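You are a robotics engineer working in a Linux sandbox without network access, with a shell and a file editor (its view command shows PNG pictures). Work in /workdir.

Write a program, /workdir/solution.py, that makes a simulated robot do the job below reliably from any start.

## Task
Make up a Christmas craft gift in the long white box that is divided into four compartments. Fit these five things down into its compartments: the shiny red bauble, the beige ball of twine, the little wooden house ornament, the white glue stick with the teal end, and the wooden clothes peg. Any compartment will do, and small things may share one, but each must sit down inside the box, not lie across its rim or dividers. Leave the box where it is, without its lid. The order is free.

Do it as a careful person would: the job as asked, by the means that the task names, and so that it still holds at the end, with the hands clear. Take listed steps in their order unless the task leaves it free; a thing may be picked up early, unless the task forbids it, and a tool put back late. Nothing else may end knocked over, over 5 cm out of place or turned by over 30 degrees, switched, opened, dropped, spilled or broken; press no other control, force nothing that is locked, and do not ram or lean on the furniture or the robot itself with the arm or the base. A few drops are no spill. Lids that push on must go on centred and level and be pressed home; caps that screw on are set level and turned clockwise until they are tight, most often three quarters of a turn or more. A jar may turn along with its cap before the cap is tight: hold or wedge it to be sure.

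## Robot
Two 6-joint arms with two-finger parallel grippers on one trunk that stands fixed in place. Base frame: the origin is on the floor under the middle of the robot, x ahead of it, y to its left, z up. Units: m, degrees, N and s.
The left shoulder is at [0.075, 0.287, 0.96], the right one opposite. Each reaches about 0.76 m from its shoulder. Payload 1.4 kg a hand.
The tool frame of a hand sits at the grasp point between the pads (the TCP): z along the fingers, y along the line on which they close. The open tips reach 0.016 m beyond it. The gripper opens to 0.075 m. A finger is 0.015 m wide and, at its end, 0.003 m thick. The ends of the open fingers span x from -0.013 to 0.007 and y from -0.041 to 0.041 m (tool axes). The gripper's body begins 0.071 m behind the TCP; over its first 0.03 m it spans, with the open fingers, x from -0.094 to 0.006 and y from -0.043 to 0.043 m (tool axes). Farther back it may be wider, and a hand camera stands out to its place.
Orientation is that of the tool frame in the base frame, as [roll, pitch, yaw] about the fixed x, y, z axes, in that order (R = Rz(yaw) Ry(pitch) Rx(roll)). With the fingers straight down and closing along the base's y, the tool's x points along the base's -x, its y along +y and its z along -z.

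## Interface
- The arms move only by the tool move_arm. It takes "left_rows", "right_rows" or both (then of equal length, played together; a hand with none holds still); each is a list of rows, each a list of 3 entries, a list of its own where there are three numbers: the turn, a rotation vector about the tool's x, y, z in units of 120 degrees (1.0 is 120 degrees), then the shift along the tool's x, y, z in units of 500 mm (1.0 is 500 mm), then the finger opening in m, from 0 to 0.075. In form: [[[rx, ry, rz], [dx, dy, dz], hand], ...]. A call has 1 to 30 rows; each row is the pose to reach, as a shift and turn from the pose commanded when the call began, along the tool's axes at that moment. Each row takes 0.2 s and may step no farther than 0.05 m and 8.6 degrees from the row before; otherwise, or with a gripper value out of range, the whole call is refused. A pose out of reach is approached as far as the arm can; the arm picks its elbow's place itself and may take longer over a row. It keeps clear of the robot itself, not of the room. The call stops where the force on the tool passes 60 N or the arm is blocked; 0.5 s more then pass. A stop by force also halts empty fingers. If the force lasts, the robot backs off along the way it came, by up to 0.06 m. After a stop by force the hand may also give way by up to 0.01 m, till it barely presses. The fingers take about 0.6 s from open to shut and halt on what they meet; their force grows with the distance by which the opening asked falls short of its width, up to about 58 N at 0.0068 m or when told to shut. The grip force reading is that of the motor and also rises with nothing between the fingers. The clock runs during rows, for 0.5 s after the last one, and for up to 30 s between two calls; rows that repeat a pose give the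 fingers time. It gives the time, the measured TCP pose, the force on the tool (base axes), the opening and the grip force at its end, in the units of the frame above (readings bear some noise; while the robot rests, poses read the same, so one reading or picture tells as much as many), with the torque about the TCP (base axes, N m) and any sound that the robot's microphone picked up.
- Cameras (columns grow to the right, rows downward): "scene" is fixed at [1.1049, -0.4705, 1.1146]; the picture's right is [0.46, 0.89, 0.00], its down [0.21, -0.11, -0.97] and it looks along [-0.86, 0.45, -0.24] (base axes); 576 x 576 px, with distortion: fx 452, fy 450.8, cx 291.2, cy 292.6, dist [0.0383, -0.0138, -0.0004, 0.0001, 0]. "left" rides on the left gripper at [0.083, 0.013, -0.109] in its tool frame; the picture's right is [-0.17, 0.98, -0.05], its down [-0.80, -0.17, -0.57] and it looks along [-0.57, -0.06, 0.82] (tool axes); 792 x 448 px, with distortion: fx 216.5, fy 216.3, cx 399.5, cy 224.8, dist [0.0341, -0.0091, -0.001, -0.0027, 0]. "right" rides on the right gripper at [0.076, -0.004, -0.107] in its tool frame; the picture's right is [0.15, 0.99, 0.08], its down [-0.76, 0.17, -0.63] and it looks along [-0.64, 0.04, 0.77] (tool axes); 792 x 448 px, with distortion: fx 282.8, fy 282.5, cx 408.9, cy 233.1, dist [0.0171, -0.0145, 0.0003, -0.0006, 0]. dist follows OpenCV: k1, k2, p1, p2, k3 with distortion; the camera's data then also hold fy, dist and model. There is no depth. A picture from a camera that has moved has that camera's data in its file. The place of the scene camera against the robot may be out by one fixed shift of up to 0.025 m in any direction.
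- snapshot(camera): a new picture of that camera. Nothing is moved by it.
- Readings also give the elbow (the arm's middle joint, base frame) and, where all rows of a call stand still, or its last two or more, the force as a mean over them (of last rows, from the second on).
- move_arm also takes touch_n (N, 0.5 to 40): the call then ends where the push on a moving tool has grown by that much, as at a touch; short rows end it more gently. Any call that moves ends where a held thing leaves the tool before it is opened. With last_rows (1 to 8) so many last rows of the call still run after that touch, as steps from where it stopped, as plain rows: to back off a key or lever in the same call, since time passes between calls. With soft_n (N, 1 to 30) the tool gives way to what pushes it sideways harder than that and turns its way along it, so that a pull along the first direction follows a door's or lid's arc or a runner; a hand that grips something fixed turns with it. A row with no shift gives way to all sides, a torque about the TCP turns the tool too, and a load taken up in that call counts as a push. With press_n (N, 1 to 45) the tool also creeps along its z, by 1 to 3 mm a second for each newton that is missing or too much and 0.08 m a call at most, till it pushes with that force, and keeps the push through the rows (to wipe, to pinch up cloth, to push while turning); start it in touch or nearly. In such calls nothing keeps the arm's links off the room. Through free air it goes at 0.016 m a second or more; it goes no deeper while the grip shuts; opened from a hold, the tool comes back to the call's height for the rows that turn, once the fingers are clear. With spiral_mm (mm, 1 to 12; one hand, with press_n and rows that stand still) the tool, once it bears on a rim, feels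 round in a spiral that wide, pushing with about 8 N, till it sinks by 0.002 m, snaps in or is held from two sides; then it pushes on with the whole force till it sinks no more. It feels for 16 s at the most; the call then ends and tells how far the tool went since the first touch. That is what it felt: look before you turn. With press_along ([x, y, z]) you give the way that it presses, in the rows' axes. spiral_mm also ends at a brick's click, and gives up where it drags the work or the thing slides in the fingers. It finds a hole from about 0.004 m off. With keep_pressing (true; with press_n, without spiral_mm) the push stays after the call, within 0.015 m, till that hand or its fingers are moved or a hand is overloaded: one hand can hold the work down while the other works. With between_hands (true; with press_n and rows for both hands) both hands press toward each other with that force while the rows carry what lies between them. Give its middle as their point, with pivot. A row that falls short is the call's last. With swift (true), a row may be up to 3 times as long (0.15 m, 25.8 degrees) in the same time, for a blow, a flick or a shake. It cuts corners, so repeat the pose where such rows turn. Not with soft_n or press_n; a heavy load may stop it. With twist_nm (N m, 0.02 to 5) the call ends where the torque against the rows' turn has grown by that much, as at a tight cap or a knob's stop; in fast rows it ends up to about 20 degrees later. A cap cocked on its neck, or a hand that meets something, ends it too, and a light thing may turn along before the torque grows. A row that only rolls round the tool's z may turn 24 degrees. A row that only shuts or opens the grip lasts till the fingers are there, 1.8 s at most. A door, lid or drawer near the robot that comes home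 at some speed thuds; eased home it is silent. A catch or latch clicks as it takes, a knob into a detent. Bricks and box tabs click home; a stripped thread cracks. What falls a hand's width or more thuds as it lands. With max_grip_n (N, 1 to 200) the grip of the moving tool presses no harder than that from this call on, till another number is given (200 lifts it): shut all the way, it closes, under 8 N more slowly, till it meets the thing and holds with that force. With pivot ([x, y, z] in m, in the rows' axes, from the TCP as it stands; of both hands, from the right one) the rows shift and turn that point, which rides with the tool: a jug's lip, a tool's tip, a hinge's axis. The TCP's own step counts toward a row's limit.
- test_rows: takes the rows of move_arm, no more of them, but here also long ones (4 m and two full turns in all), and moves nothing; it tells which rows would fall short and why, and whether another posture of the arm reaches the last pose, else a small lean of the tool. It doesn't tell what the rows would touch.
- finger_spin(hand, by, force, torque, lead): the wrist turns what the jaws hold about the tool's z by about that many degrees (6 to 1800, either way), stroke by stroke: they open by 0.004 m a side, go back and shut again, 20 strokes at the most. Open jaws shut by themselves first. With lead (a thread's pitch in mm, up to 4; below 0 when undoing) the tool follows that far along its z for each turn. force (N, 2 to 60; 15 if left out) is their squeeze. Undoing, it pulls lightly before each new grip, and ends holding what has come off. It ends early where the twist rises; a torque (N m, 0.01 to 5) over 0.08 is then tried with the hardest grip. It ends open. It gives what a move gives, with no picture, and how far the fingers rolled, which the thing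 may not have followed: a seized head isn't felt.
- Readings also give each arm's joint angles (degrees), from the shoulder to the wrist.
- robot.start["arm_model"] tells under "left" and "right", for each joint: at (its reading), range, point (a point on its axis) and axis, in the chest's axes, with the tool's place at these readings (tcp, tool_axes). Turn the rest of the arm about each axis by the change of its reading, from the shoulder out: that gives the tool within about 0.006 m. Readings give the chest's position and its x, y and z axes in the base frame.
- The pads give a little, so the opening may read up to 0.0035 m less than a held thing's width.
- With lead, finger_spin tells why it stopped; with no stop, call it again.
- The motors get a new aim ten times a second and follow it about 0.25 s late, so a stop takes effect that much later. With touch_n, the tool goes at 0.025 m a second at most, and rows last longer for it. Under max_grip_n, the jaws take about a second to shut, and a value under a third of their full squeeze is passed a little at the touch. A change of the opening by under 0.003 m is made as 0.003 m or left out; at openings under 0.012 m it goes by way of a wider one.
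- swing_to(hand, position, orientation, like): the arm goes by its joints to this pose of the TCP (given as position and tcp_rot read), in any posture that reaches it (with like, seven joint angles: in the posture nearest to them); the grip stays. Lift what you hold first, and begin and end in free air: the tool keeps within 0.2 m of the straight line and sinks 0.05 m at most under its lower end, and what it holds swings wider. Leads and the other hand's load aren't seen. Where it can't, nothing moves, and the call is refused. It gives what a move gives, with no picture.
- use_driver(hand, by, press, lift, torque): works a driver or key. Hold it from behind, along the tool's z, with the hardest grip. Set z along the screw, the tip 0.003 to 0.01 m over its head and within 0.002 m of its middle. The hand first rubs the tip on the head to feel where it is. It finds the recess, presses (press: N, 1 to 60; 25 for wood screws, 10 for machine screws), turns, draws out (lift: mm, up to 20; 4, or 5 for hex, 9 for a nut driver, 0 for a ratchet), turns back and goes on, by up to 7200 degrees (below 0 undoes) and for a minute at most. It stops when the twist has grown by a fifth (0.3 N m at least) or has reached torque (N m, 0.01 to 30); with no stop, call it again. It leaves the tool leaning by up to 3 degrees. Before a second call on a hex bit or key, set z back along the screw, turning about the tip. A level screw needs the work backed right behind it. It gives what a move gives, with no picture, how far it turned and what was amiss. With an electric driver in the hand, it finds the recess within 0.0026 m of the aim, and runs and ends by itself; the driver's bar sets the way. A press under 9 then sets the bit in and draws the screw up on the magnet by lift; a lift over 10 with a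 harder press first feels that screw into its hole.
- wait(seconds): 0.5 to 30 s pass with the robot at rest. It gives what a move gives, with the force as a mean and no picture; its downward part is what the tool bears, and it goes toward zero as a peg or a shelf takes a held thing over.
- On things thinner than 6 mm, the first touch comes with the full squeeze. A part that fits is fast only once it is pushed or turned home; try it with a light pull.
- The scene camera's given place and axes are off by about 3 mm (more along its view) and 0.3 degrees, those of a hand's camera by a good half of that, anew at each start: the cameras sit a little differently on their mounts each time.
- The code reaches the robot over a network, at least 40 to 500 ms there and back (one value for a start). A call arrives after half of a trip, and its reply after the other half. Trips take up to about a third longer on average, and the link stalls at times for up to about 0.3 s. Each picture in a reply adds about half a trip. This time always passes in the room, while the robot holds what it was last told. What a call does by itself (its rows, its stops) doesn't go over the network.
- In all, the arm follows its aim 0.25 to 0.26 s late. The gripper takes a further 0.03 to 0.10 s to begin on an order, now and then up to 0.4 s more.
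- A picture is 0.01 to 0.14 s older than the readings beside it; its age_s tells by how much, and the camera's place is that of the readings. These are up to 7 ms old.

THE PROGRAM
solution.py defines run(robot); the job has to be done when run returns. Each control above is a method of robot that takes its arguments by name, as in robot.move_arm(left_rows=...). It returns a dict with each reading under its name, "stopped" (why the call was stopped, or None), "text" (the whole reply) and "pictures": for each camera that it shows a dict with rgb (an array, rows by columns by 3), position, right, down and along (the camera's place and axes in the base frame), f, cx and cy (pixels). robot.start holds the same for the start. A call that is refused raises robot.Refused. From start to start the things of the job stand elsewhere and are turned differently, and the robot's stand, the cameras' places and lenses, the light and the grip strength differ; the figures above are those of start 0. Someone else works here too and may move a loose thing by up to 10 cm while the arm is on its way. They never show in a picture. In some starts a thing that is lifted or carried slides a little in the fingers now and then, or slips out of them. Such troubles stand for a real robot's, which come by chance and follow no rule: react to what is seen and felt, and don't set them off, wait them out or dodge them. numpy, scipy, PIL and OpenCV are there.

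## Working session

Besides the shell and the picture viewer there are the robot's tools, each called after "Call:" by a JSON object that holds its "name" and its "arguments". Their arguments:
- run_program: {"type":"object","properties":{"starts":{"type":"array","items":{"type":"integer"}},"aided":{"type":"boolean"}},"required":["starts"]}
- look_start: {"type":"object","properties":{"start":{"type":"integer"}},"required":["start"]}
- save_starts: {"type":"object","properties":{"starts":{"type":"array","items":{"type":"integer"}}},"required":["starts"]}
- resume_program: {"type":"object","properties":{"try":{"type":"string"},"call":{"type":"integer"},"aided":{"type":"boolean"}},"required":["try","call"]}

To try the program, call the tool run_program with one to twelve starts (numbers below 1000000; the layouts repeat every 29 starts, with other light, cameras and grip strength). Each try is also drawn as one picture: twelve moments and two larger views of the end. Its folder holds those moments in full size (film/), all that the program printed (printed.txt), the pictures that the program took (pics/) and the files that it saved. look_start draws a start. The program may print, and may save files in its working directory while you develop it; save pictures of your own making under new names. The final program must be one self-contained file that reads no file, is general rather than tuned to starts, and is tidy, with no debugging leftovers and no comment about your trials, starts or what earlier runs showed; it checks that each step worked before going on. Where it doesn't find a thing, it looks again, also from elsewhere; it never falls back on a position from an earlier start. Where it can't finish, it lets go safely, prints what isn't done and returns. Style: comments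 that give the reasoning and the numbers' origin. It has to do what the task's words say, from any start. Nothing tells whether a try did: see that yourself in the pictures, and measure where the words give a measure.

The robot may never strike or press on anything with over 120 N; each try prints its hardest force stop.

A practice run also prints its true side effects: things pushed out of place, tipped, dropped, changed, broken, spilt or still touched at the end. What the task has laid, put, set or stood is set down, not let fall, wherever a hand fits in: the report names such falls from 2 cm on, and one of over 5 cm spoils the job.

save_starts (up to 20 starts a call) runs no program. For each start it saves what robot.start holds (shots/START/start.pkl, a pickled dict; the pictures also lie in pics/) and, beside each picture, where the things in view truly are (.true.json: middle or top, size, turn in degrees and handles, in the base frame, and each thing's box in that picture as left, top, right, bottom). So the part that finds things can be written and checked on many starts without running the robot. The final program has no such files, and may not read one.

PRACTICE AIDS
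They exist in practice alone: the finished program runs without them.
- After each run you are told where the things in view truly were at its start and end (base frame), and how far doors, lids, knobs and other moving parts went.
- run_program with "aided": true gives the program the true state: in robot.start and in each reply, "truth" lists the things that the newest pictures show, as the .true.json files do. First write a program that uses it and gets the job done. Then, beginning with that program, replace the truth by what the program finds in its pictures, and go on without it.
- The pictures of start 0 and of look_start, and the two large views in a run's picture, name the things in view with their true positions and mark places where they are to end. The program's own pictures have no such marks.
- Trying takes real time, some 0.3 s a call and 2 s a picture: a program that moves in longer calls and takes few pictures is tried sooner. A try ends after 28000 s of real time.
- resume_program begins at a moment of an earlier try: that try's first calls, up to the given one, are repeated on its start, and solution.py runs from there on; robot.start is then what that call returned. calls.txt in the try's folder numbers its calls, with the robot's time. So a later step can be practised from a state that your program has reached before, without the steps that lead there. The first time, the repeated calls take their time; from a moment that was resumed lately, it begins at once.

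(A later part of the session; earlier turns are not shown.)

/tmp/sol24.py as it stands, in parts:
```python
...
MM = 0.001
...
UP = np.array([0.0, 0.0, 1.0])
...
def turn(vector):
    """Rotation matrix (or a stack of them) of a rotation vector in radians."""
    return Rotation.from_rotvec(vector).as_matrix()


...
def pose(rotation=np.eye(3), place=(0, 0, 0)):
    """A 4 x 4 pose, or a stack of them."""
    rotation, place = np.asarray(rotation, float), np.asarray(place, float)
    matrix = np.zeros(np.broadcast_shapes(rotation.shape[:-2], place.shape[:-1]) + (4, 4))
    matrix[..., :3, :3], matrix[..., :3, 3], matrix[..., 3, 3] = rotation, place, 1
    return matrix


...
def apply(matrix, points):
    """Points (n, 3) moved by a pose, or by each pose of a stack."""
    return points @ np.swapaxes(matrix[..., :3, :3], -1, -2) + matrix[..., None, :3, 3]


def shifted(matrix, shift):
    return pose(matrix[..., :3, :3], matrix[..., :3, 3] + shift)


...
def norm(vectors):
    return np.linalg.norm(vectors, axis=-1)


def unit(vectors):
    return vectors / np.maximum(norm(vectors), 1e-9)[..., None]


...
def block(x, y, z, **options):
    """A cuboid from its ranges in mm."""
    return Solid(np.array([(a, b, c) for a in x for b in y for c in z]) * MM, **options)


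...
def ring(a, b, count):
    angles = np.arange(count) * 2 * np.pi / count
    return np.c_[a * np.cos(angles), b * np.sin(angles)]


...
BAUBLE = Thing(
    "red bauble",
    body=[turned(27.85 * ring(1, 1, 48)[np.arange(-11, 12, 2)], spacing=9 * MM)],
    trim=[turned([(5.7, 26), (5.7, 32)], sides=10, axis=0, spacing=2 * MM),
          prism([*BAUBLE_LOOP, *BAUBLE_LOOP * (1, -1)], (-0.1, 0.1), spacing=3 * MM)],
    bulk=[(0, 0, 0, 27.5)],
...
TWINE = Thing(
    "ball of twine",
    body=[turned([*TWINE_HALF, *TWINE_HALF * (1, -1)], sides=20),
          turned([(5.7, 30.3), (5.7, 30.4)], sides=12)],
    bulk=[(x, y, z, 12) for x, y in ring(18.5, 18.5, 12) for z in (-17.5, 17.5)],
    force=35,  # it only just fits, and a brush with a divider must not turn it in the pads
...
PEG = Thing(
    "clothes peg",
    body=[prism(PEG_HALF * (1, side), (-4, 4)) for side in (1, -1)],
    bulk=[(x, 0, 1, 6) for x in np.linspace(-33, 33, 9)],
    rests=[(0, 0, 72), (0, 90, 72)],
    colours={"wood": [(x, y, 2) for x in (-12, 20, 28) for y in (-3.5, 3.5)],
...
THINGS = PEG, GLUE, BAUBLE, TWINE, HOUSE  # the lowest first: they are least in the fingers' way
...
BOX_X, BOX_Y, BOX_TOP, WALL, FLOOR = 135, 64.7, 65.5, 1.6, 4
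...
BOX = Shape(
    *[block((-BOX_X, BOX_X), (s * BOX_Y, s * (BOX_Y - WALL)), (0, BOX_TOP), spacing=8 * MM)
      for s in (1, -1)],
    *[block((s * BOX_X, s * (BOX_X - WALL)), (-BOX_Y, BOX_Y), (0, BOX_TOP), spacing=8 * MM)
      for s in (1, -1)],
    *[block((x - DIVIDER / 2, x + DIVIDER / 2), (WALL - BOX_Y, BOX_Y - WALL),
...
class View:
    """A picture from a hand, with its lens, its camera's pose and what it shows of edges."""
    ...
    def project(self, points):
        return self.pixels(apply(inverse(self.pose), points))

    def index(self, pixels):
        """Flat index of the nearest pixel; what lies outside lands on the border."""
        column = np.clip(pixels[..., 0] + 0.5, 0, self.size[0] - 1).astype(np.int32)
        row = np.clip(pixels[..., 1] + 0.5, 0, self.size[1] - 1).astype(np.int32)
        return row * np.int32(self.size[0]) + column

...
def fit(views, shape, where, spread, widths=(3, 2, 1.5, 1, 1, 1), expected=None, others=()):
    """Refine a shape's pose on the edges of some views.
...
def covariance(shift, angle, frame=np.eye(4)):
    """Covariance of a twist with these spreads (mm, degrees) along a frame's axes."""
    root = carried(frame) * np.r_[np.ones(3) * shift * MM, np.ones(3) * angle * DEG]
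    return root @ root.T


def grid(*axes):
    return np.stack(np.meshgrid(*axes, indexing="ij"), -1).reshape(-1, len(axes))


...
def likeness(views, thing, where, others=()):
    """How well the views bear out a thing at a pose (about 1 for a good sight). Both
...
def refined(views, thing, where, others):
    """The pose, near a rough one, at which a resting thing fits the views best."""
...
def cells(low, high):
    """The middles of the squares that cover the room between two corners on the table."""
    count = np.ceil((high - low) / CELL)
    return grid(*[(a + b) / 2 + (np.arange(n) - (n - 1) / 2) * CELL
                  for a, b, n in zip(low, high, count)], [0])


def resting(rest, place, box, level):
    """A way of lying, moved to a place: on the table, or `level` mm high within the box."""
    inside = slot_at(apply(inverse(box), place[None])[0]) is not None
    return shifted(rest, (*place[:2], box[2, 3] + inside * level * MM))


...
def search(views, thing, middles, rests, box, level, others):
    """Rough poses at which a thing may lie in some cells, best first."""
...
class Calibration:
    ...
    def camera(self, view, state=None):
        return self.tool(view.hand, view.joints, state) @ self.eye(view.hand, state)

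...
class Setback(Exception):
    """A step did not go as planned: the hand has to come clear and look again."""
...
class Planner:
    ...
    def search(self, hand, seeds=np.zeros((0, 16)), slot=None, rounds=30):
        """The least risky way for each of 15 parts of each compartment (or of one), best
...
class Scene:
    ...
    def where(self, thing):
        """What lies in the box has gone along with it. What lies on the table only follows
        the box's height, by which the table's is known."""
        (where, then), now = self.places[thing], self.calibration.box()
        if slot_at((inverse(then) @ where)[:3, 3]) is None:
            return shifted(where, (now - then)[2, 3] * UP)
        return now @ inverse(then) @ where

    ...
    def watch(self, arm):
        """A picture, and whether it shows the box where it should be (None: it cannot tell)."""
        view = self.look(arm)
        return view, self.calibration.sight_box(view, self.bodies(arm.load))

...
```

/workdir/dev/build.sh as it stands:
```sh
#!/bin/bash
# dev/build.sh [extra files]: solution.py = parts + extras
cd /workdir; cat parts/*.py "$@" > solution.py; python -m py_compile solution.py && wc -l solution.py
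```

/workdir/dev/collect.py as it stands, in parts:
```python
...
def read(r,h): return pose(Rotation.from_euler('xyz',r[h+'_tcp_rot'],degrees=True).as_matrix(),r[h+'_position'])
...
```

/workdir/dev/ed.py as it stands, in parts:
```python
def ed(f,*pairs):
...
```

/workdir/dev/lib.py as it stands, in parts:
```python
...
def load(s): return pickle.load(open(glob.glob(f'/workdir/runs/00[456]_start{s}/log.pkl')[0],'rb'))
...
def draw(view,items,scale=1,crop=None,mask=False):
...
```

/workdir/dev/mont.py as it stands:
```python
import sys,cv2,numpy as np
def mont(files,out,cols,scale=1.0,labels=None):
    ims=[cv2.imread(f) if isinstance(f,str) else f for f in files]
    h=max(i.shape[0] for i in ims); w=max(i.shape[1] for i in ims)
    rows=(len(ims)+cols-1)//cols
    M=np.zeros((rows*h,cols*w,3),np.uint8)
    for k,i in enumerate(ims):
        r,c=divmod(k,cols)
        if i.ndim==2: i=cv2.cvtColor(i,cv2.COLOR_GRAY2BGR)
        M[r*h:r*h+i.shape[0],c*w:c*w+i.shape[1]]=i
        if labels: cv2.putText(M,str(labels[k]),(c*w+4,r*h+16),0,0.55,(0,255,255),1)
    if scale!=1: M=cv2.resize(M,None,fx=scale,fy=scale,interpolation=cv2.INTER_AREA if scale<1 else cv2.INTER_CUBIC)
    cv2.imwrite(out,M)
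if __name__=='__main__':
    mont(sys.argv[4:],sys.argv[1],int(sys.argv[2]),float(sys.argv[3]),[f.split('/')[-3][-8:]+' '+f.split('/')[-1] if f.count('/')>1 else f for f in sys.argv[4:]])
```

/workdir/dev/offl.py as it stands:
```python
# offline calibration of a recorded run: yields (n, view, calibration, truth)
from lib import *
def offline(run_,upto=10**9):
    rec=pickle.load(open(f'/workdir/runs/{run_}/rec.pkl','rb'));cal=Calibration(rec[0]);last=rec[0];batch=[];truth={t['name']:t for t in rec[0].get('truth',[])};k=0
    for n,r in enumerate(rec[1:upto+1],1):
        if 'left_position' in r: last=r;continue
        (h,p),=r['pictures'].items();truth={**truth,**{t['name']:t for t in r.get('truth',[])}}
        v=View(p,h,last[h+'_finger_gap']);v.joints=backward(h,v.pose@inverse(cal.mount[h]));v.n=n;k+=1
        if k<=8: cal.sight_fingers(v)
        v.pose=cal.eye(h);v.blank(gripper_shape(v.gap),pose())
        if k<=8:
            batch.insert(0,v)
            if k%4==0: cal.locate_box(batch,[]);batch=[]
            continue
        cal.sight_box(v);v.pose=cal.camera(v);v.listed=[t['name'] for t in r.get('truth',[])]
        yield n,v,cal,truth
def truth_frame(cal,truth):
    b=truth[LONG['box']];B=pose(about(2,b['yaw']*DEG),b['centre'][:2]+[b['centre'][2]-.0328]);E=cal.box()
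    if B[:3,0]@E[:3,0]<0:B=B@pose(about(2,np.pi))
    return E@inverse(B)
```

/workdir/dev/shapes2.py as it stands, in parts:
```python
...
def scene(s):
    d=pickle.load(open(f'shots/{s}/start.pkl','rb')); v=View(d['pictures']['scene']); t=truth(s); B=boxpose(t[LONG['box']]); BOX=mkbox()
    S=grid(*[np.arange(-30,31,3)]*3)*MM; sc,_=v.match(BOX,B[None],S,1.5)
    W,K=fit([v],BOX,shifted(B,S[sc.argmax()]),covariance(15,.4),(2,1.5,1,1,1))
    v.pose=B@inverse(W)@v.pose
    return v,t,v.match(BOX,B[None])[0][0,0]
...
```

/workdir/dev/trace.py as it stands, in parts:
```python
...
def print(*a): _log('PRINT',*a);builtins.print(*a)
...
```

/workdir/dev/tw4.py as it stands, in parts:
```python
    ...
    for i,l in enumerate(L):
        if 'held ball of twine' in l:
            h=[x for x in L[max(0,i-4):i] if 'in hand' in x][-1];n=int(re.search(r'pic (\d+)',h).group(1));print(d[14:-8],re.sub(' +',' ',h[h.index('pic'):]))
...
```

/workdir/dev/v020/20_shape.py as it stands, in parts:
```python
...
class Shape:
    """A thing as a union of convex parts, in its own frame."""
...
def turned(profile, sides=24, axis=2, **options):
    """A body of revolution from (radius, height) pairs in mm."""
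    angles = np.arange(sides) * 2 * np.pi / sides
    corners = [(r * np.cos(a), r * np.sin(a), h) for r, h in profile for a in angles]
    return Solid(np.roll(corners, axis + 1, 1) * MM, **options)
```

```bash
cd /workdir/dev && cat > t_tw5.py <<'E'
from offl import *
import re
num=lambda s:np.array([float(x) for x in re.findall(r'-?\d+\.?\d*',s)])
data={}
for run_ in sys.argv[2:]:
    L=open(f'/workdir/runs/{run_}/log.txt').read().splitlines();i=[k for k,l in enumerate(L) if 'held ball of twine' in l][0]
    f=[x for x in L[:i] if 'find ball' in x][-1];ns=[int(x) for x in num(f[f.index('twine'):f.index('(')])];p=num(f[f.index('->'):])[1:4]
    vs=[]
    for n,v,cal,truth in offline(run_,ns[-1]):
        if n in ns: vs.append(v)
    for v in vs: v.pose=cal.camera(v);v.fields={};v.colours={}
    data[run_]=[vars(v) for v in vs],cal.box(),p
pickle.dump(data,open(sys.argv[1],'wb'))
E
python t_tw5.py /tmp/twa.pkl 024_start109 024_start107 024_start110 024_start111 021_start104 024_start108 021_start100 & python t_tw5.py /tmp/twb.pkl 019_start71 019_start73 016_start17 015_start21 021_start102 021_start103 024_start106; wait
cat > t_tw6.py <<'E'
from lib import *
data={**pickle.load(open('/tmp/twa.pkl','rb')),**pickle.load(open('/tmp/twb.pkl','rb'))};ims=[]
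for run_,(vd,box,p) in data.items():
    vs=[]
    for d in vd: v=View.__new__(View);vars(v).update(d);vs.append(v)
    w=box@pose(place=p*MM);v=vs[-1];ray=unit((w-v.pose)[:3,3]);out=[]
    for use in [v],vs:
      for dep in (-5,0,5,10):
        r=refined(use,TWINE,shifted(w,ray*dep*MM),[(BOX,box)])
        out.append(f"{likeness(use,TWINE,r,[(BOX,box)]):.2f} {(r-w)[:3,3]@ray/MM:4.1f} z{(r-box)[2,3]/MM:.1f}")
    print(run_[9:].ljust(3),' | '.join(out))
    if len(ims)<8: ims+=[draw(u,[(TWINE.body,w,(0,255,0))],3,(u.project(w[None,:3,3])[0],70)) for u in (vs[0],v)]
cv2.imwrite('/tmp/m.png',np.vstack([np.hstack(ims[0::2]),np.hstack(ims[1::2])]))
E
python t_tw6.py
```

```text
109 1.16  0.7 z30.8 | 1.23  3.2 z29.1 | 1.25  5.4 z27.8 | 1.27  6.7 z26.9 | 1.10 -1.7 z32.4 | 1.14  0.5 z30.9 | 1.10  2.3 z29.5 | 0.86  8.4 z23.7
107 1.03 -1.4 z31.9 | 1.02  0.6 z30.6 | 0.97  5.3 z28.8 | 0.93  6.0 z28.4 | 1.11 -1.7 z32.2 | 1.12 -0.3 z31.3 | 1.02  4.9 z29.0 | 0.98  6.1 z28.5
110 1.02  0.7 z30.2 | 1.02  1.3 z29.9 | 1.13  5.3 z28.6 | 1.12  5.5 z28.5 | 1.04  0.3 z30.5 | 1.04  0.7 z30.3 | 1.08  5.1 z28.8 | 1.08  5.2 z28.7
111 0.87 -0.1 z31.9 | 0.85  0.3 z31.6 | 0.83  4.0 z30.3 | 0.74  6.1 z28.9 | 0.87 -0.3 z32.1 | 0.86  0.1 z31.9 | 0.81  4.1 z30.3 | 0.73  5.8 z29.2
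104 1.11 -0.9 z32.0 | 1.11 -0.2 z31.5 | 1.10  1.0 z30.7 | 1.03  7.0 z27.3 | 1.11 -1.3 z32.3 | 1.11 -0.4 z31.7 | 1.13  1.0 z30.8 | 1.03  7.2 z27.1
108 1.19 -0.6 z29.8 | 1.16 -0.5 z29.8 | 1.16 -0.3 z29.6 | 1.09  1.6 z28.8 | 1.19 -0.5 z29.8 | 1.17 -0.3 z29.7 | 1.16 -0.2 z29.6 | 1.14  0.8 z29.2
100 1.27 -0.5 z28.7 | 1.38  1.1 z27.9 | 1.32  1.4 z27.7 | 1.32  1.6 z27.5 | 1.34  0.9 z28.0 | 1.34  1.2 z27.8 | 1.30  1.5 z27.6 | 1.32  1.7 z27.4
71  1.00 -1.9 z31.6 | 1.04 -0.4 z30.7 | 1.00  5.0 z28.7 | 0.99  5.3 z28.6 | 1.08 -2.1 z31.8 | 1.08 -1.0 z31.1 | 1.05  4.3 z29.1 | 1.03  5.0 z28.8
73  1.06 -0.7 z31.6 | 1.07  0.2 z31.1 | 1.05  4.8 z29.2 | 1.04  5.1 z29.1 | 1.10 -1.6 z32.1 | 1.11 -0.9 z31.7 | 1.07  5.2 z29.0 | 1.00  7.2 z27.8
17  1.06  0.6 z30.2 | 1.07  1.2 z29.9 | 1.04  1.8 z29.6 | 0.94  5.6 z28.1 | 1.08  0.5 z30.3 | 1.10  1.0 z30.0 | 1.11  1.6 z29.7 | 1.01  5.5 z28.1
21  0.93 -0.8 z30.9 | 0.94 -0.2 z30.6 | 0.85  4.0 z29.1 | 0.82  4.6 z28.7 | 0.92 -0.3 z30.8 | 0.91  0.0 z30.6 | 0.86  3.9 z29.0 | 0.84  4.2 z28.9
102 0.04 -2.7 z36.5 | 0.05  1.2 z33.7 | 0.06  4.4 z32.0 | 0.08  9.4 z28.4 | 0.04 -3.1 z36.6 | 0.05  1.2 z33.6 | 0.04  3.8 z31.9 | 0.05  8.9 z29.0
103 1.20 -0.1 z28.8 | 1.19 -0.0 z28.7 | 1.21  0.1 z28.6 | 1.21  0.8 z28.1 | 1.30  0.2 z28.6 | 1.30  0.3 z28.5 | 1.28  0.5 z28.3 | 1.16  3.0 z26.4
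106 0.87 -1.7 z29.2 | 1.04  0.8 z28.5 | 1.00  1.0 z28.4 | 0.44  6.6 z26.1 | 0.94  0.3 z28.9 | 0.97  0.7 z28.6 | 0.95  0.8 z28.6 | 0.62  6.2 z26.4
```

View /tmp/m.png

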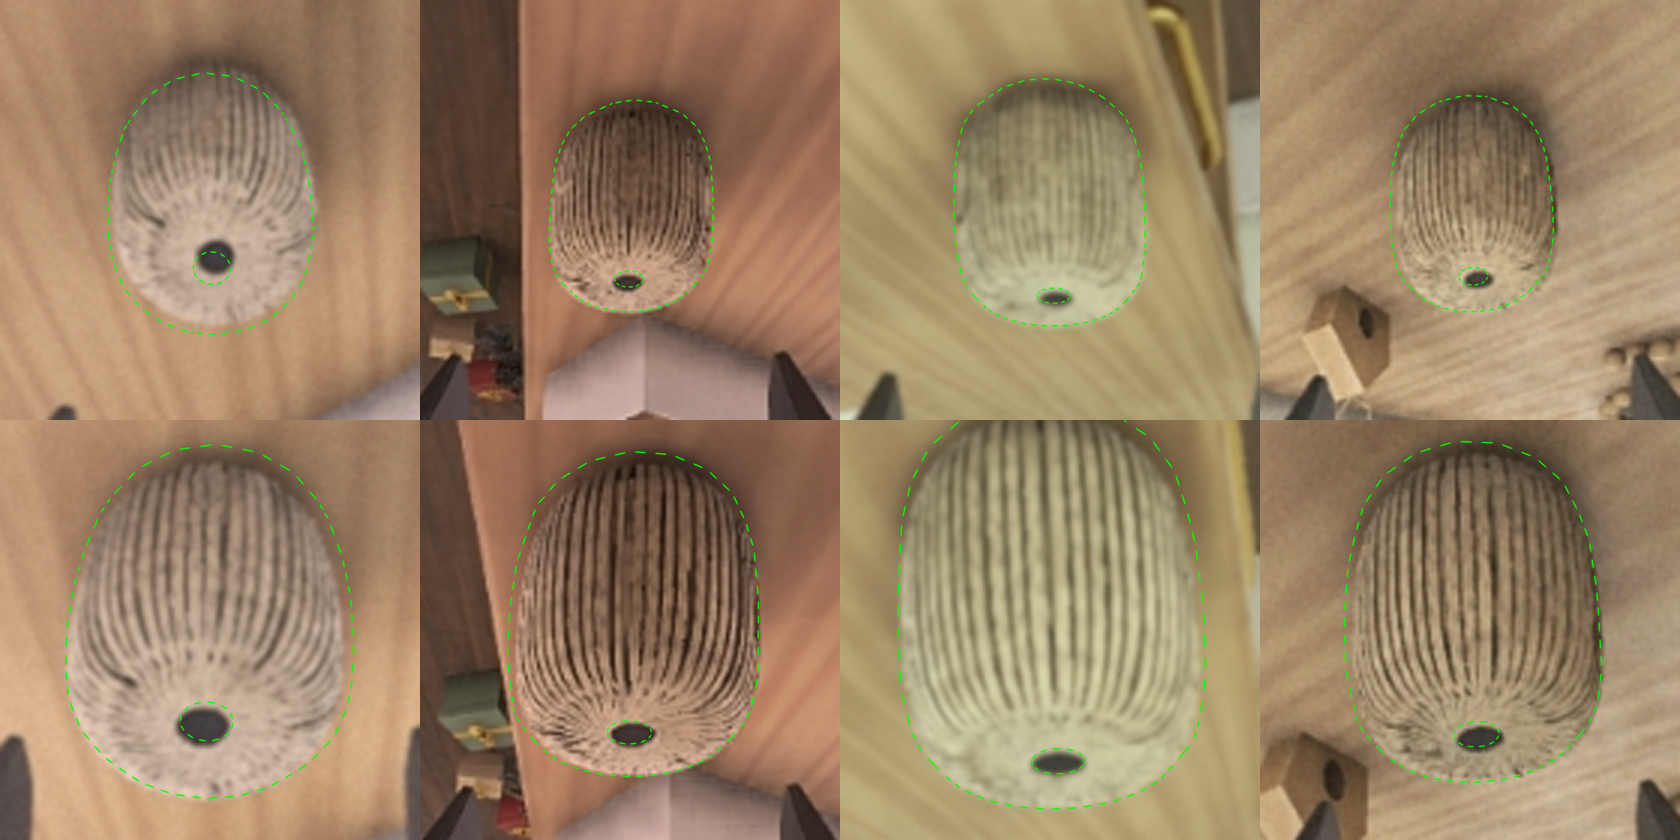

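```bash
cd /workdir && python - <<'E'
import re,glob,numpy as np,collections
num=lambda s:np.array([float(x) for x in re.findall(r'-?\d+\.?\d*',s)])
Z=collections.defaultdict(list)
for d in sorted(glob.glob('runs/0*/log.txt')):
    if int(d[5:8])<15 or d[5:8] in('020','022','023'): continue
    L=open(d).read().splitlines();seen=set()
    for i,l in enumerate(L):
        if ' grip 0.0' in l:
            f=[x for x in L[:i] if ' find ' in x][-1];k=re.search(r'find (.*?) \[',f)[1]
            if k not in seen: seen.add(k);Z[k].append(num(f[f.index('->'):])[3])
for k,v in Z.items(): print(k,np.percentile(v,[5,25,50,75,95]).round(1))
E
cd dev; cat > t_tw7.py <<'E'
from lib import *
print([(t.name,round(t.rests[0][0][2,3]/MM,1)) for t in THINGS])
data={**pickle.load(open('/tmp/twa.pkl','rb')),**pickle.load(open('/tmp/twb.pkl','rb'))}
TRUE={109:10,107:6,110:4.5,111:5,104:4,108:-1,100:0,71:6,73:5,17:4.5,21:4,103:.8,106:-.5}
out0=View.outline;CUT=[-99,0]
def outline(s,sh,poses):
    r=out0(s,sh,poses)
    if CUT[0]<-50: return r
    k=apply(s.pose,r[1])[:,2]>CUT[1]+CUT[0]*MM
    return tuple(x[k] for x in r)
View.outline=outline;E=[]
for run_,(vd,box,p) in data.items():
    if int(run_[9:]) not in TRUE: continue
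    vs=[]
    for d in vd: v=View.__new__(View);vars(v).update(d);vs.append(v)
    w=box@pose(place=p*MM);v=vs[-1];ray=unit((w-v.pose)[:3,3]);out=[];others=[(BOX,box)];e=[]
    for cut,sink in (-99,0),(-99,1.5),(8,0),(8,1.5),(16,0),(16,1.5):
        rests=shifted(TWINE.rests[0],-sink*MM*UP)
        c=search(vs,TWINE,cells(w[:2,3]-.02,w[:2,3]+.02),rests,box,FLOOR,others)+[resting(rests[0],w[:3,3],box,FLOOR)]
        CUT[:]=cut,box[2,3];c=[refined(vs,TWINE,x,others) for x in c];CUT[0]=-99
        s=[likeness(vs,TWINE,x,others) for x in c];r=c[np.argmax(s)];e.append((r-w)[:3,3]@ray/MM-TRUE[int(run_[9:])])
        out.append(f"{max(s):.2f} {e[-1]:5.1f} z{(r-box)[2,3]/MM:.1f}")
    print(run_[9:].ljust(3),' | '.join(out));E.append(e)
print(np.mean(E,0),np.sqrt(np.mean(np.square(E),0)))
E
python t_tw7.py
```

```text
clothes peg [4. 4. 4. 4. 4.]
glue stick [ 9.9 10.4 10.8 11.2 12.2]
red bauble [20.  21.2 22.  24.7 25.7]
ball of twine [27.5 28.2 29.6 30.6 31.3]
wooden house [26.  26.5 27.1 27.9 28.7]
[('clothes peg', np.float64(4.0)), ('glue stick', np.float64(12.4)), ('red bauble', np.float64(27.6)), ('ball of twine', np.float64(30.2)), ('wooden house', np.float64(28.0))]
109 1.18  -9.6 z30.9 | 1.15  -6.5 z27.2 | 1.03  -7.5 z29.6 | 0.87  -9.6 z29.1 | 0.93 -11.1 z30.3 | 0.91  -9.5 z29.0
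107 1.11  -5.6 z30.8 | 1.10  -5.5 z30.7 | 1.03  -1.2 z29.1 | 1.02  -1.0 z29.0 | 1.01  -0.7 z28.9 | 0.99  -0.5 z28.8
110 1.06   0.2 z28.9 | 1.06   0.4 z28.8 | 1.07  -0.0 z29.0 | 1.07   0.0 z29.0 | 1.04  -0.2 z29.1 | 1.05  -0.1 z29.0
111 0.86  -4.9 z31.8 | 0.80  -0.9 z30.3 | 0.83  -2.0 z30.8 | 0.84  -1.8 z30.7 | 0.84  -1.8 z30.7 | 0.85  -1.6 z30.6
104 1.17  -4.1 z31.5 | 1.13  -4.0 z31.4 | 1.08   1.0 z28.6 | 1.07   1.3 z28.4 | 1.07   0.9 z28.7 | 1.07   1.2 z28.5
108 1.16   0.6 z29.7 | 1.17   0.7 z29.7 | 1.16  -0.0 z29.9 | 1.18   0.1 z29.9 | 1.16  -0.1 z30.0 | 1.16   0.0 z29.9
100 1.35   1.1 z27.9 | 1.35   1.2 z27.8 | 1.33   0.4 z28.2 | 1.33   0.6 z28.1 | 1.32   0.4 z28.2 | 1.34   0.6 z28.1
71  1.09  -6.8 z31.0 | 1.08  -6.8 z31.0 | 1.05  -1.7 z29.2 | 1.05  -1.5 z29.1 | 1.05  -1.5 z29.1 | 1.04  -1.4 z29.0
73  1.12  -5.8 z31.6 | 1.09  -5.4 z31.4 | 1.10  -1.1 z29.6 | 1.10  -0.9 z29.4 | 1.11  -1.3 z29.7 | 1.10  -1.0 z29.5
17  1.11  -3.3 z29.9 | 1.10  -3.8 z30.1 | 1.04  -0.0 z28.6 | 1.03   0.0 z28.6 | 1.04  -0.1 z28.6 | 1.04   0.1 z28.6
21  0.91  -4.0 z30.6 | 0.92  -4.0 z30.6 | 0.89  -0.9 z29.4 | 0.88  -0.7 z29.3 | 0.88  -1.0 z29.4 | 0.87  -0.5 z29.2
103 1.29  -0.5 z28.5 | 1.29  -0.5 z28.5 | 1.32  -1.0 z28.8 | 1.32  -1.0 z28.8 | 1.32  -0.8 z28.7 | 1.32  -0.8 z28.7
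106 0.94   1.2 z28.7 | 0.93   1.2 z28.7 | 0.95   1.3 z28.7 | 0.93   1.4 z28.6 | 0.96   1.0 z28.8 | 0.95   1.4 z28.6
[-3.2  -2.6  -0.98 -1.   -1.26 -0.94] [4.6  3.9  2.33 2.84 3.22 2.79]
```

```bash
cd /workdir && cat parts/20_shape.py dev/ed.py; cd dev; sed -e "s/held ball of twine/held red bauble/; s/find ball/find red/; s/f.index('twine')/f.index('bauble')/" t_tw5.py > t_bb5.py
python t_bb5.py /tmp/bba.pkl 024_start109 024_start107 024_start110 024_start111 021_start104 024_start108 021_start100 & python t_bb5.py /tmp/bbb.pkl 019_start71 019_start73 016_start17 015_start21 021_start105 021_start103 024_start106; wait
cat > t_bb6.py <<'E'
from lib import *
data={**pickle.load(open('/tmp/bba.pkl','rb')),**pickle.load(open('/tmp/bbb.pkl','rb'))};ims=[]
for run_,(vd,box,p) in data.items():
    vs=[]
    for d in vd: v=View.__new__(View);vars(v).update(d);vs.append(v)
    w=box@pose(place=p*MM);v=vs[-1];ray=unit((w-v.pose)[:3,3]);out=[];others=[(BOX,box)]
    for R in 27.85,27.3,26.9,26.5:
        BAUBLE.body=Shape(turned(R * ring(1, 1, 48)[np.arange(-11, 12, 2)], spacing=9 * MM))
        c=search(vs,BAUBLE,cells(w[:2,3]-.02,w[:2,3]+.02),BAUBLE.rests[0],box,FLOOR,others)+[resting(BAUBLE.rests[0][0],w[:3,3],box,FLOOR)]
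        c=[refined(vs,BAUBLE,x,others) for x in c];s=[likeness(vs,BAUBLE,x,others) for x in c];r=c[np.argmax(s)]
        out.append(f"{max(s):.2f} {(r-w)[:3,3]@ray/MM:4.1f} z{(r-box)[2,3]/MM:.1f}")
        if R==27.85 and len(ims)<8: ims+=[draw(v,[(BAUBLE.body,r,(0,255,0))],3,(v.project(w[None,:3,3])[0],70))]
    print(run_[9:].ljust(3),' | '.join(out),[round(norm((w-u.pose)[:3,3])/MM) for u in vs])
cv2.imwrite('/tmp/m.png',np.vstack([np.hstack(ims[:4]),np.hstack(ims[4:])]))
E
python t_bb6.py
```

```text
# -------------------------------------------------------------------- shapes

class Solid:
    """A convex part: its corners, its faces' planes and points along its edges.

    An edge shows where it is the part's outline. With `creases`, a sharp edge
    also shows between two visible faces.
    """

    def __init__(self, corners, spacing=5 * MM, creases=False, drawn=True):
        hull = ConvexHull(corners)
        self.corners = hull.points[hull.vertices]
        self.planes = np.unique(hull.equations.round(6) + 0.0, axis=0)
        rows = [np.zeros((0, 13))]
        for face, neighbours in enumerate(hull.neighbors if drawn else ()):
            for k, other in enumerate(neighbours):
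                one, two = hull.equations[[face, other], :3]
                if other > face and one @ two < 0.9999:
                    a, b = hull.points[np.delete(hull.simplices[face], k)]
                    count = max(1, round(norm(b - a) / spacing))
                    step = (b - a) / count
                    sharp = creases and one @ two < np.cos(35 * DEG)
                    rows += [np.r_[a + (i + 0.5) * step, step, one, two, sharp]
                             for i in range(count)]
        self.edges = np.vstack(rows)

    def distance(self, points):
        """Signed distance to the nearest face's plane; never more than the true one."""
        return (points @ self.planes[:, :3].T + self.planes[:, 3]).max(-1)

    def hides(self, points, eye):
        """Which points lie behind this part, seen from `eye`."""
        start = points @ self.planes[:, :3].T + self.planes[:, 3] + 0.2 * MM
        rate = (eye - points) @ self.planes[:, :3].T
        crossing = -start / np.where(rate == 0, 1e-12, rate)
        enter = np.where(rate < 0, crossing, 0).max(-1)
        leave = np.where(rate >= 0, crossing, 1).min(-1)
        return np.maximum(enter, 0) < leave


class Shape:
    """A thing as a union of convex parts, in its own frame."""

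    def __init__(self, *parts):
        self.parts = parts
        self.corners = np.vstack([part.corners for part in parts])
        self.edges = np.vstack([part.edges for part in parts])
        self.owner = np.concatenate([[k] * len(part.edges) for k, part in enumerate(parts)])

    def distance(self, points):
        return np.min([part.distance(points) for part in self.parts], 0)

    def hides(self, points, eye):
        return np.any([part.hides(points, eye) for part in self.parts], 0)

    def outline(self, eyes):
        """The edge points seen from each of `eyes`: eye's index, edge point's index."""
        points, one, two = self.edges[:, :3], self.edges[:, 6:9], self.edges[:, 9:12]
        first = eyes @ one.T > (points * one).sum(-1)
        second = eyes @ two.T > (points * two).sum(-1)
        which, edge = np.nonzero((first != second) | (first & (self.edges[:, 12] > 0)))
        for k, part in enumerate(self.parts):
            hidden = self.owner[edge] != k
            hidden[hidden] = part.hides(points[edge[hidden]], eyes[which[hidden]])
            which, edge = which[~hidden], edge[~hidden]
        return which, edge


def block(x, y, z, **options):
    """A cuboid from its ranges in mm."""
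    return Solid(np.array([(a, b, c) for a in x for b in y for c in z]) * MM, **options)


def turned(profile, sides=24, axis=2, **options):
    """A body of revolution from (radius, height) pairs in mm."""
    angles = np.arange(sides) * 2 * np.pi / sides
    corners = [(r * np.cos(a), r * np.sin(a), h) for r, h in profile for a in angles]
    return Solid(np.roll(corners, axis + 1, 1) * MM, **options)


def ed(f,*pairs):
    import glob
    p=glob.glob(f'/workdir/parts/{f}*')[0] if f[0].isdigit() else f'/workdir/{f}';s=open(p).read()
    for x in pairs:
        assert s.count(x[0])==1,(f,x[0],s.count(x[0]))
        if len(x)==2: s=s.replace(*x)
        else: a=s.index(x[0]);b=s.index(x[1],a);s=s[:a]+x[2]+s[b:]
    open(p,'w').write(s)
109 1.06  0.1 z21.3 | 1.08 -2.2 z23.6 | 1.09 -3.8 z25.2 | 1.08 -5.4 z26.8 [273, 197]
107 0.87  0.1 z22.7 | 0.89 -3.0 z24.7 | 0.87 -5.3 z26.2 | 0.90 -7.6 z27.7 [283, 182]
110 0.85  0.7 z23.3 | 0.86 -0.5 z24.4 | 0.90 -1.4 z25.3 | 0.87 -2.1 z26.0 [281, 172, 196]
111 1.00  3.0 z24.3 | 1.01 -0.0 z25.4 | 1.02 -2.0 z26.2 | 1.01 -4.3 z27.0 [290, 158]
104 0.91 -0.5 z20.8 | 0.89 -3.8 z23.9 | 0.91 -6.0 z26.0 | 0.91 -8.3 z28.2 [264, 188]
108 0.96  1.5 z22.4 | 0.98 -1.3 z24.6 | 0.97 -3.3 z26.2 | 0.98 -5.6 z27.9 [276, 179, 180, 184]
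100 0.94 -0.3 z21.6 | 0.95 -2.8 z23.7 | 0.96 -4.6 z25.4 | 0.98 -6.7 z27.3 [280, 189]
71  0.85 -0.5 z24.0 | 0.90 -1.7 z25.5 | 0.93 -2.3 z26.2 | 0.91 -2.8 z26.7 [272, 186, 184]
73  0.85  2.2 z25.4 | 0.86 -1.0 z26.7 | 0.86 -3.4 z27.7 | 0.86 -5.5 z28.6 [278, 157]
17  0.93 -2.6 z21.2 | 0.94 -2.4 z21.1 | 0.93 -3.6 z22.2 | 0.92 -5.4 z23.8 [277, 194]
21  0.85 -0.2 z22.5 | 0.86 -3.4 z25.0 | 0.90 -5.3 z26.4 | 0.89 -7.6 z28.2 [269, 174]
105 0.84  0.1 z24.9 | 0.84 -3.0 z26.7 | 0.85 -5.3 z28.0 | 0.84 -7.3 z29.1 [275, 160]
103 0.93  0.4 z26.1 | 0.93 -2.4 z27.6 | 0.93 -4.6 z28.7 | 0.91 -6.4 z29.7 [275, 159]
106 1.02  1.1 z20.7 | 1.01 -2.1 z23.8 | 1.01 -4.4 z26.0 | 1.02 -6.8 z28.3 [251, 190]
```

View /tmp/m.png

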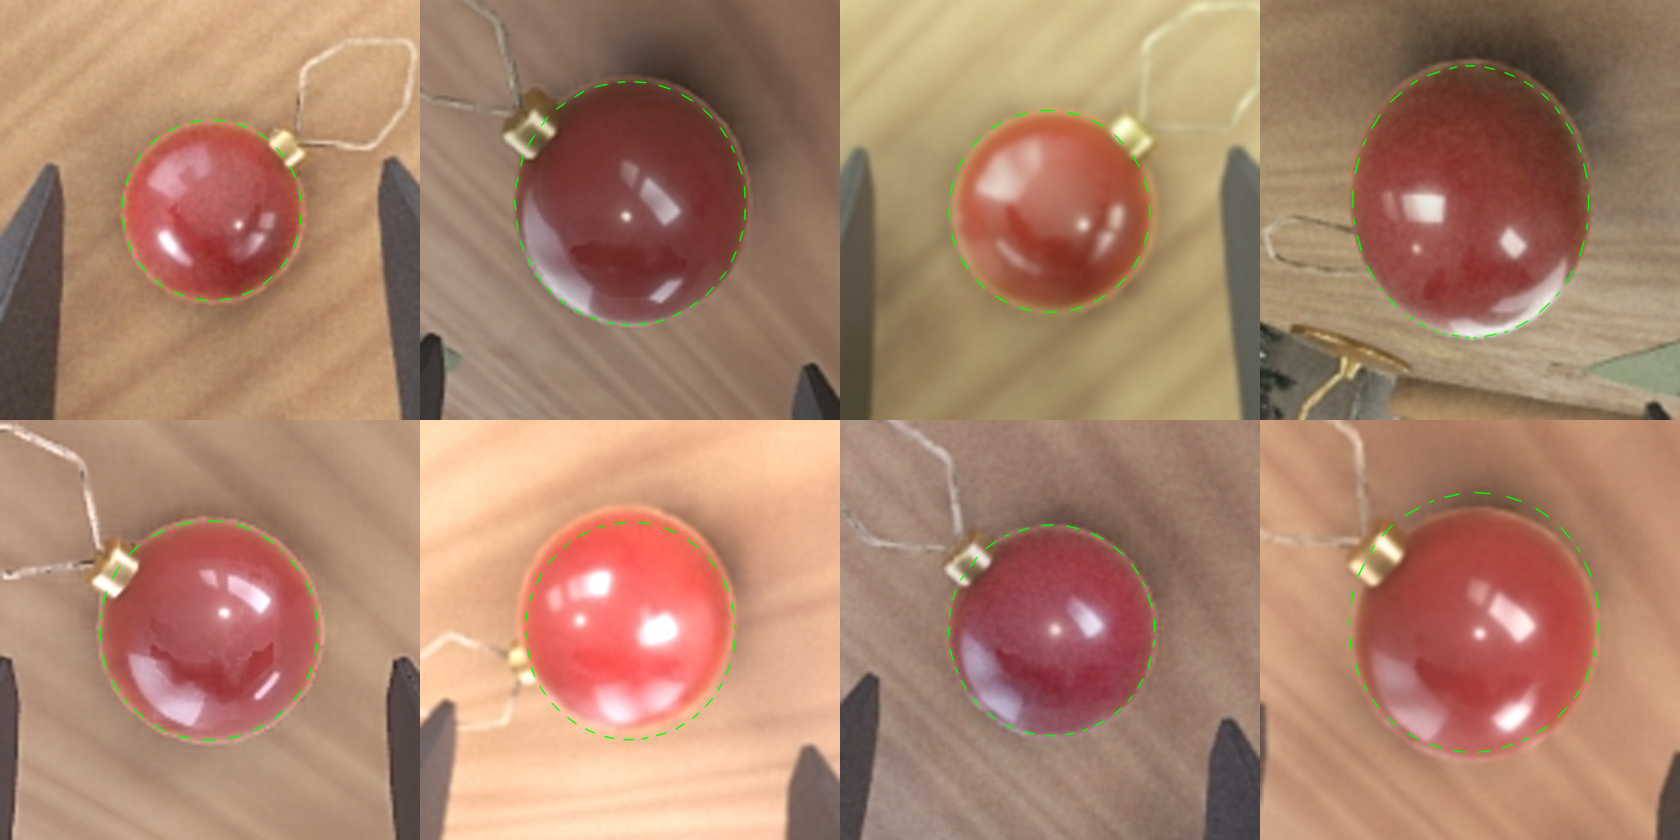

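```bash
cd /workdir/dev && python - <<'E'
from ed import ed
ed('25',('''    body=[turned(27.85 * ring(1, 1, 48)[np.arange(-11, 12, 2)], spacing=9 * MM)],
''','''    # Its rim mirrors the table, so it looks 3 % smaller than its 55 mm.
    body=[turned(26.9 * ring(1, 1, 48)[np.arange(-11, 12, 2)], spacing=9 * MM)],
'''),('outline=0.45, sway=(70, 45, 45))','outline=0.45, sway=(70, 45, 45), bite=10)'))
ed('40',('''it is searched in 3 mm steps
''','''it is searched in 3 mm steps
TWINE_FOOT = Shape(block((-45, 45), (-45, 45), (-35, -22)))  # its lowest 8 mm, from its middle
'''),('''    if thing is not PEG:
        return fit(''','''    if thing is TWINE:  # the shadow round its foot would pass for a larger, nearer ball
        others = [*others, (TWINE_FOOT, pose(place=where[:3, 3]))]
    if thing is not PEG:
        return fit('''),
('''    the pads it can slide, and turn about y. Its depth shows only by its size, and not as
    well as it is known from the pick."""''','''    the pads it can slide, and turn about y. Its depth shows only by its size, so a few
    coarse steps will do for that."""'''),
('(-1.5, 0, 1.5), [0]) @ axes','(-1.5, 0, 1.5), np.arange(-8, 13, 4)) @ axes'),
('covariance((4, 1, 1), (2, 6, 2)','covariance((4, 1, 2), (2, 6, 2)'))
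ed('80',('''            lost = self.scene.watch(arm)[1] is False
''','''            before = arm.grasp
            lost = self.scene.watch(arm)[1] is False
'''),('''            planner.held, planner.around =''','''            if arm.load is BAUBLE and norm((arm.grasp - before)[:3, 3]) > 12 * MM:
                raise Setback("it has rolled in the fingers, so its loop may point anywhere")
            planner.held, planner.around ='''))
E
sed -i "s/^for name,reps in .*/for name,reps in {'old':[('(4, 1, 2)','(4, 1, 1)'),('np.arange(-8, 13, 4)','[0]')],'new':[]}.items():/" t_held.py; python t_held.py; sed -i 's/for cut,sink in .*/for cut,sink in (-99,0),:/' t_tw7.py; python t_tw7.py; cd ..; dev/build.sh dev/trace.py
```

```text
106 85 r  stick 1.05 [-2  0 -2]        1 | 1.05 [-2  0 -3]        1
106 124 r bauble 0.75 [-14   0  -1]   -38 | 0.78 [-15   0  -7]   -44
106 177 r  twine 1.51 [ 0  0 -1]       -0 | 1.50 [ 0  0 -1]       -0
106 218 l  house 1.42 [-3 -1 -1]        0 | 1.45 [-2 -2  5]       10
107 86 r  stick 1.14 [-2  0 -1]        1 | 1.14 [-2  0 -2]        1
107 122 r bauble 0.70 [-2  1 -1]        2 | 0.75 [-2  1  0]        2
107 160 l  twine 1.00 [0 0 5]           2 | 1.08 [0 0 6]           1
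107 201 l  house 1.38 [-6 -1 -3]        6 | 1.27 [-5 -2  6]       17
108 78 r  stick 1.02 [-2  0 -2]        0 | 1.04 [-2  0 -2]        0
108 122 r bauble 0.73 [-2  1 -4]        0 | 0.74 [-2  0 -6]        2
108 160 l  twine 1.27 [ 0  0 -1]        0 | 1.26 [ 0  0 -1]        0
108 210 l  house 1.36 [0 0 0]           6 | 1.39 [ 0  0 -1]        6
109 78 r  stick 1.14 [-1  0  0]        0 | 1.14 [-1  0  0]        0
109 116 r bauble 0.90 [ 0  0 -5]        0 | 0.86 [ 0  0 -6]        0
109 156 l  twine 0.62 [0 0 3]         -26 | 1.29 [-3  0 10]        3
109 268 l  twine 0.60 [-1  2  1]        4 | 1.27 [-3  0 10]        3
109 341 l  house 1.31 [-3  1  1]        0 | 1.32 [-3  1  1]        0
110 71 r  stick 1.08 [-3  0 -1]       -1 | 1.09 [-4  0 -1]       -1
110 115 r bauble 0.65 [ 0  0 -3]      -16 | 0.62 [ 0  0 -5]      -16
110 159 r  twine 1.31 [0 0 4]           2 | 1.31 [0 0 5]           0
110 199 l  house 1.42 [5 0 1]           5 | 1.45 [5 0 1]           5
111 79 r  stick 1.23 [-2  0 -1]        0 | 1.23 [-2  0 -1]        0
111 150 l bauble 0.90 [ 0  0 -3]       10 | 0.91 [ 0  0 -4]       10
111 188 l  twine 1.18 [0 0 4]           0 | 1.16 [0 0 5]          -0
111 226 l  house 1.47 [-2  0  0]       -0 | 1.48 [-2  0  0]       -0
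[('clothes peg', np.float64(4.0)), ('glue stick', np.float64(12.4)), ('red bauble', np.float64(26.7)), ('ball of twine', np.float64(30.2)), ('wooden house', np.float64(28.0))]
109 1.03  -7.5 z29.6
107 1.03  -1.2 z29.1
110 1.07  -0.0 z29.0
111 0.83  -2.0 z30.8
104 1.08   1.0 z28.6
108 1.16  -0.0 z29.9
100 1.33   0.4 z28.2
71  1.05  -1.7 z29.2
73  1.10  -1.1 z29.6
17  1.04  -0.0 z28.6
21  0.89  -0.9 z29.4
103 1.32  -1.0 z28.8
106 0.95   1.3 z28.7
[-0.98] [2.33]
1989 solution.py
```

```bash
cd /workdir/dev && python - <<'E'
from ed import ed
ed('40',('''Its depth shows only by its size, so a few
    coarse steps will do for that."""''','''Its depth shows only by its size, which
    for all but the two balls cannot be told from a turn."""'''),
('''    shifts = grid(np.arange(-15, 16, 1.5), (-1.5, 0, 1.5), np.arange(-8, 13, 4)) @ axes''','''    depths = np.arange(-8, 13, 4) if thing in (TWINE, BAUBLE) else [0]
    shifts = grid(np.arange(-15, 16, 1.5), (-1.5, 0, 1.5), depths) @ axes'''))
E
python t_held.py | grep -E "house|twine"; cd ..; dev/build.sh dev/trace.py; awk 'length>100' parts/*.py; ps aux | grep python | head
```

```text
106 177 r  twine 1.51 [ 0  0 -1]       -0 | 1.50 [ 0  0 -1]       -0
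106 218 l  house 1.42 [-3 -1 -1]        0 | 1.41 [-3 -1 -2]        0
107 160 l  twine 1.00 [0 0 5]           2 | 1.08 [0 0 6]           1
107 201 l  house 1.38 [-6 -1 -3]        6 | 1.39 [-6 -1 -4]        6
108 160 l  twine 1.27 [ 0  0 -1]        0 | 1.26 [ 0  0 -1]        0
108 210 l  house 1.36 [0 0 0]           6 | 1.39 [ 0  0 -1]        6
109 156 l  twine 0.62 [0 0 3]         -26 | 1.29 [-3  0 10]        3
109 268 l  twine 0.60 [-1  2  1]        4 | 1.27 [-3  0 10]        3
109 341 l  house 1.31 [-3  1  1]        0 | 1.32 [-3  1  1]        0
110 159 r  twine 1.31 [0 0 4]           2 | 1.31 [0 0 5]           0
110 199 l  house 1.42 [5 0 1]           5 | 1.45 [5 0 1]           5
111 188 l  twine 1.18 [0 0 4]           0 | 1.16 [0 0 5]          -0
111 226 l  house 1.47 [-2  0  0]       -0 | 1.48 [-2  0  0]       -0
1990 solution.py
agent    12596  0.0  0.0   4320  2648 ?        S    08:21   0:00 grep python
```

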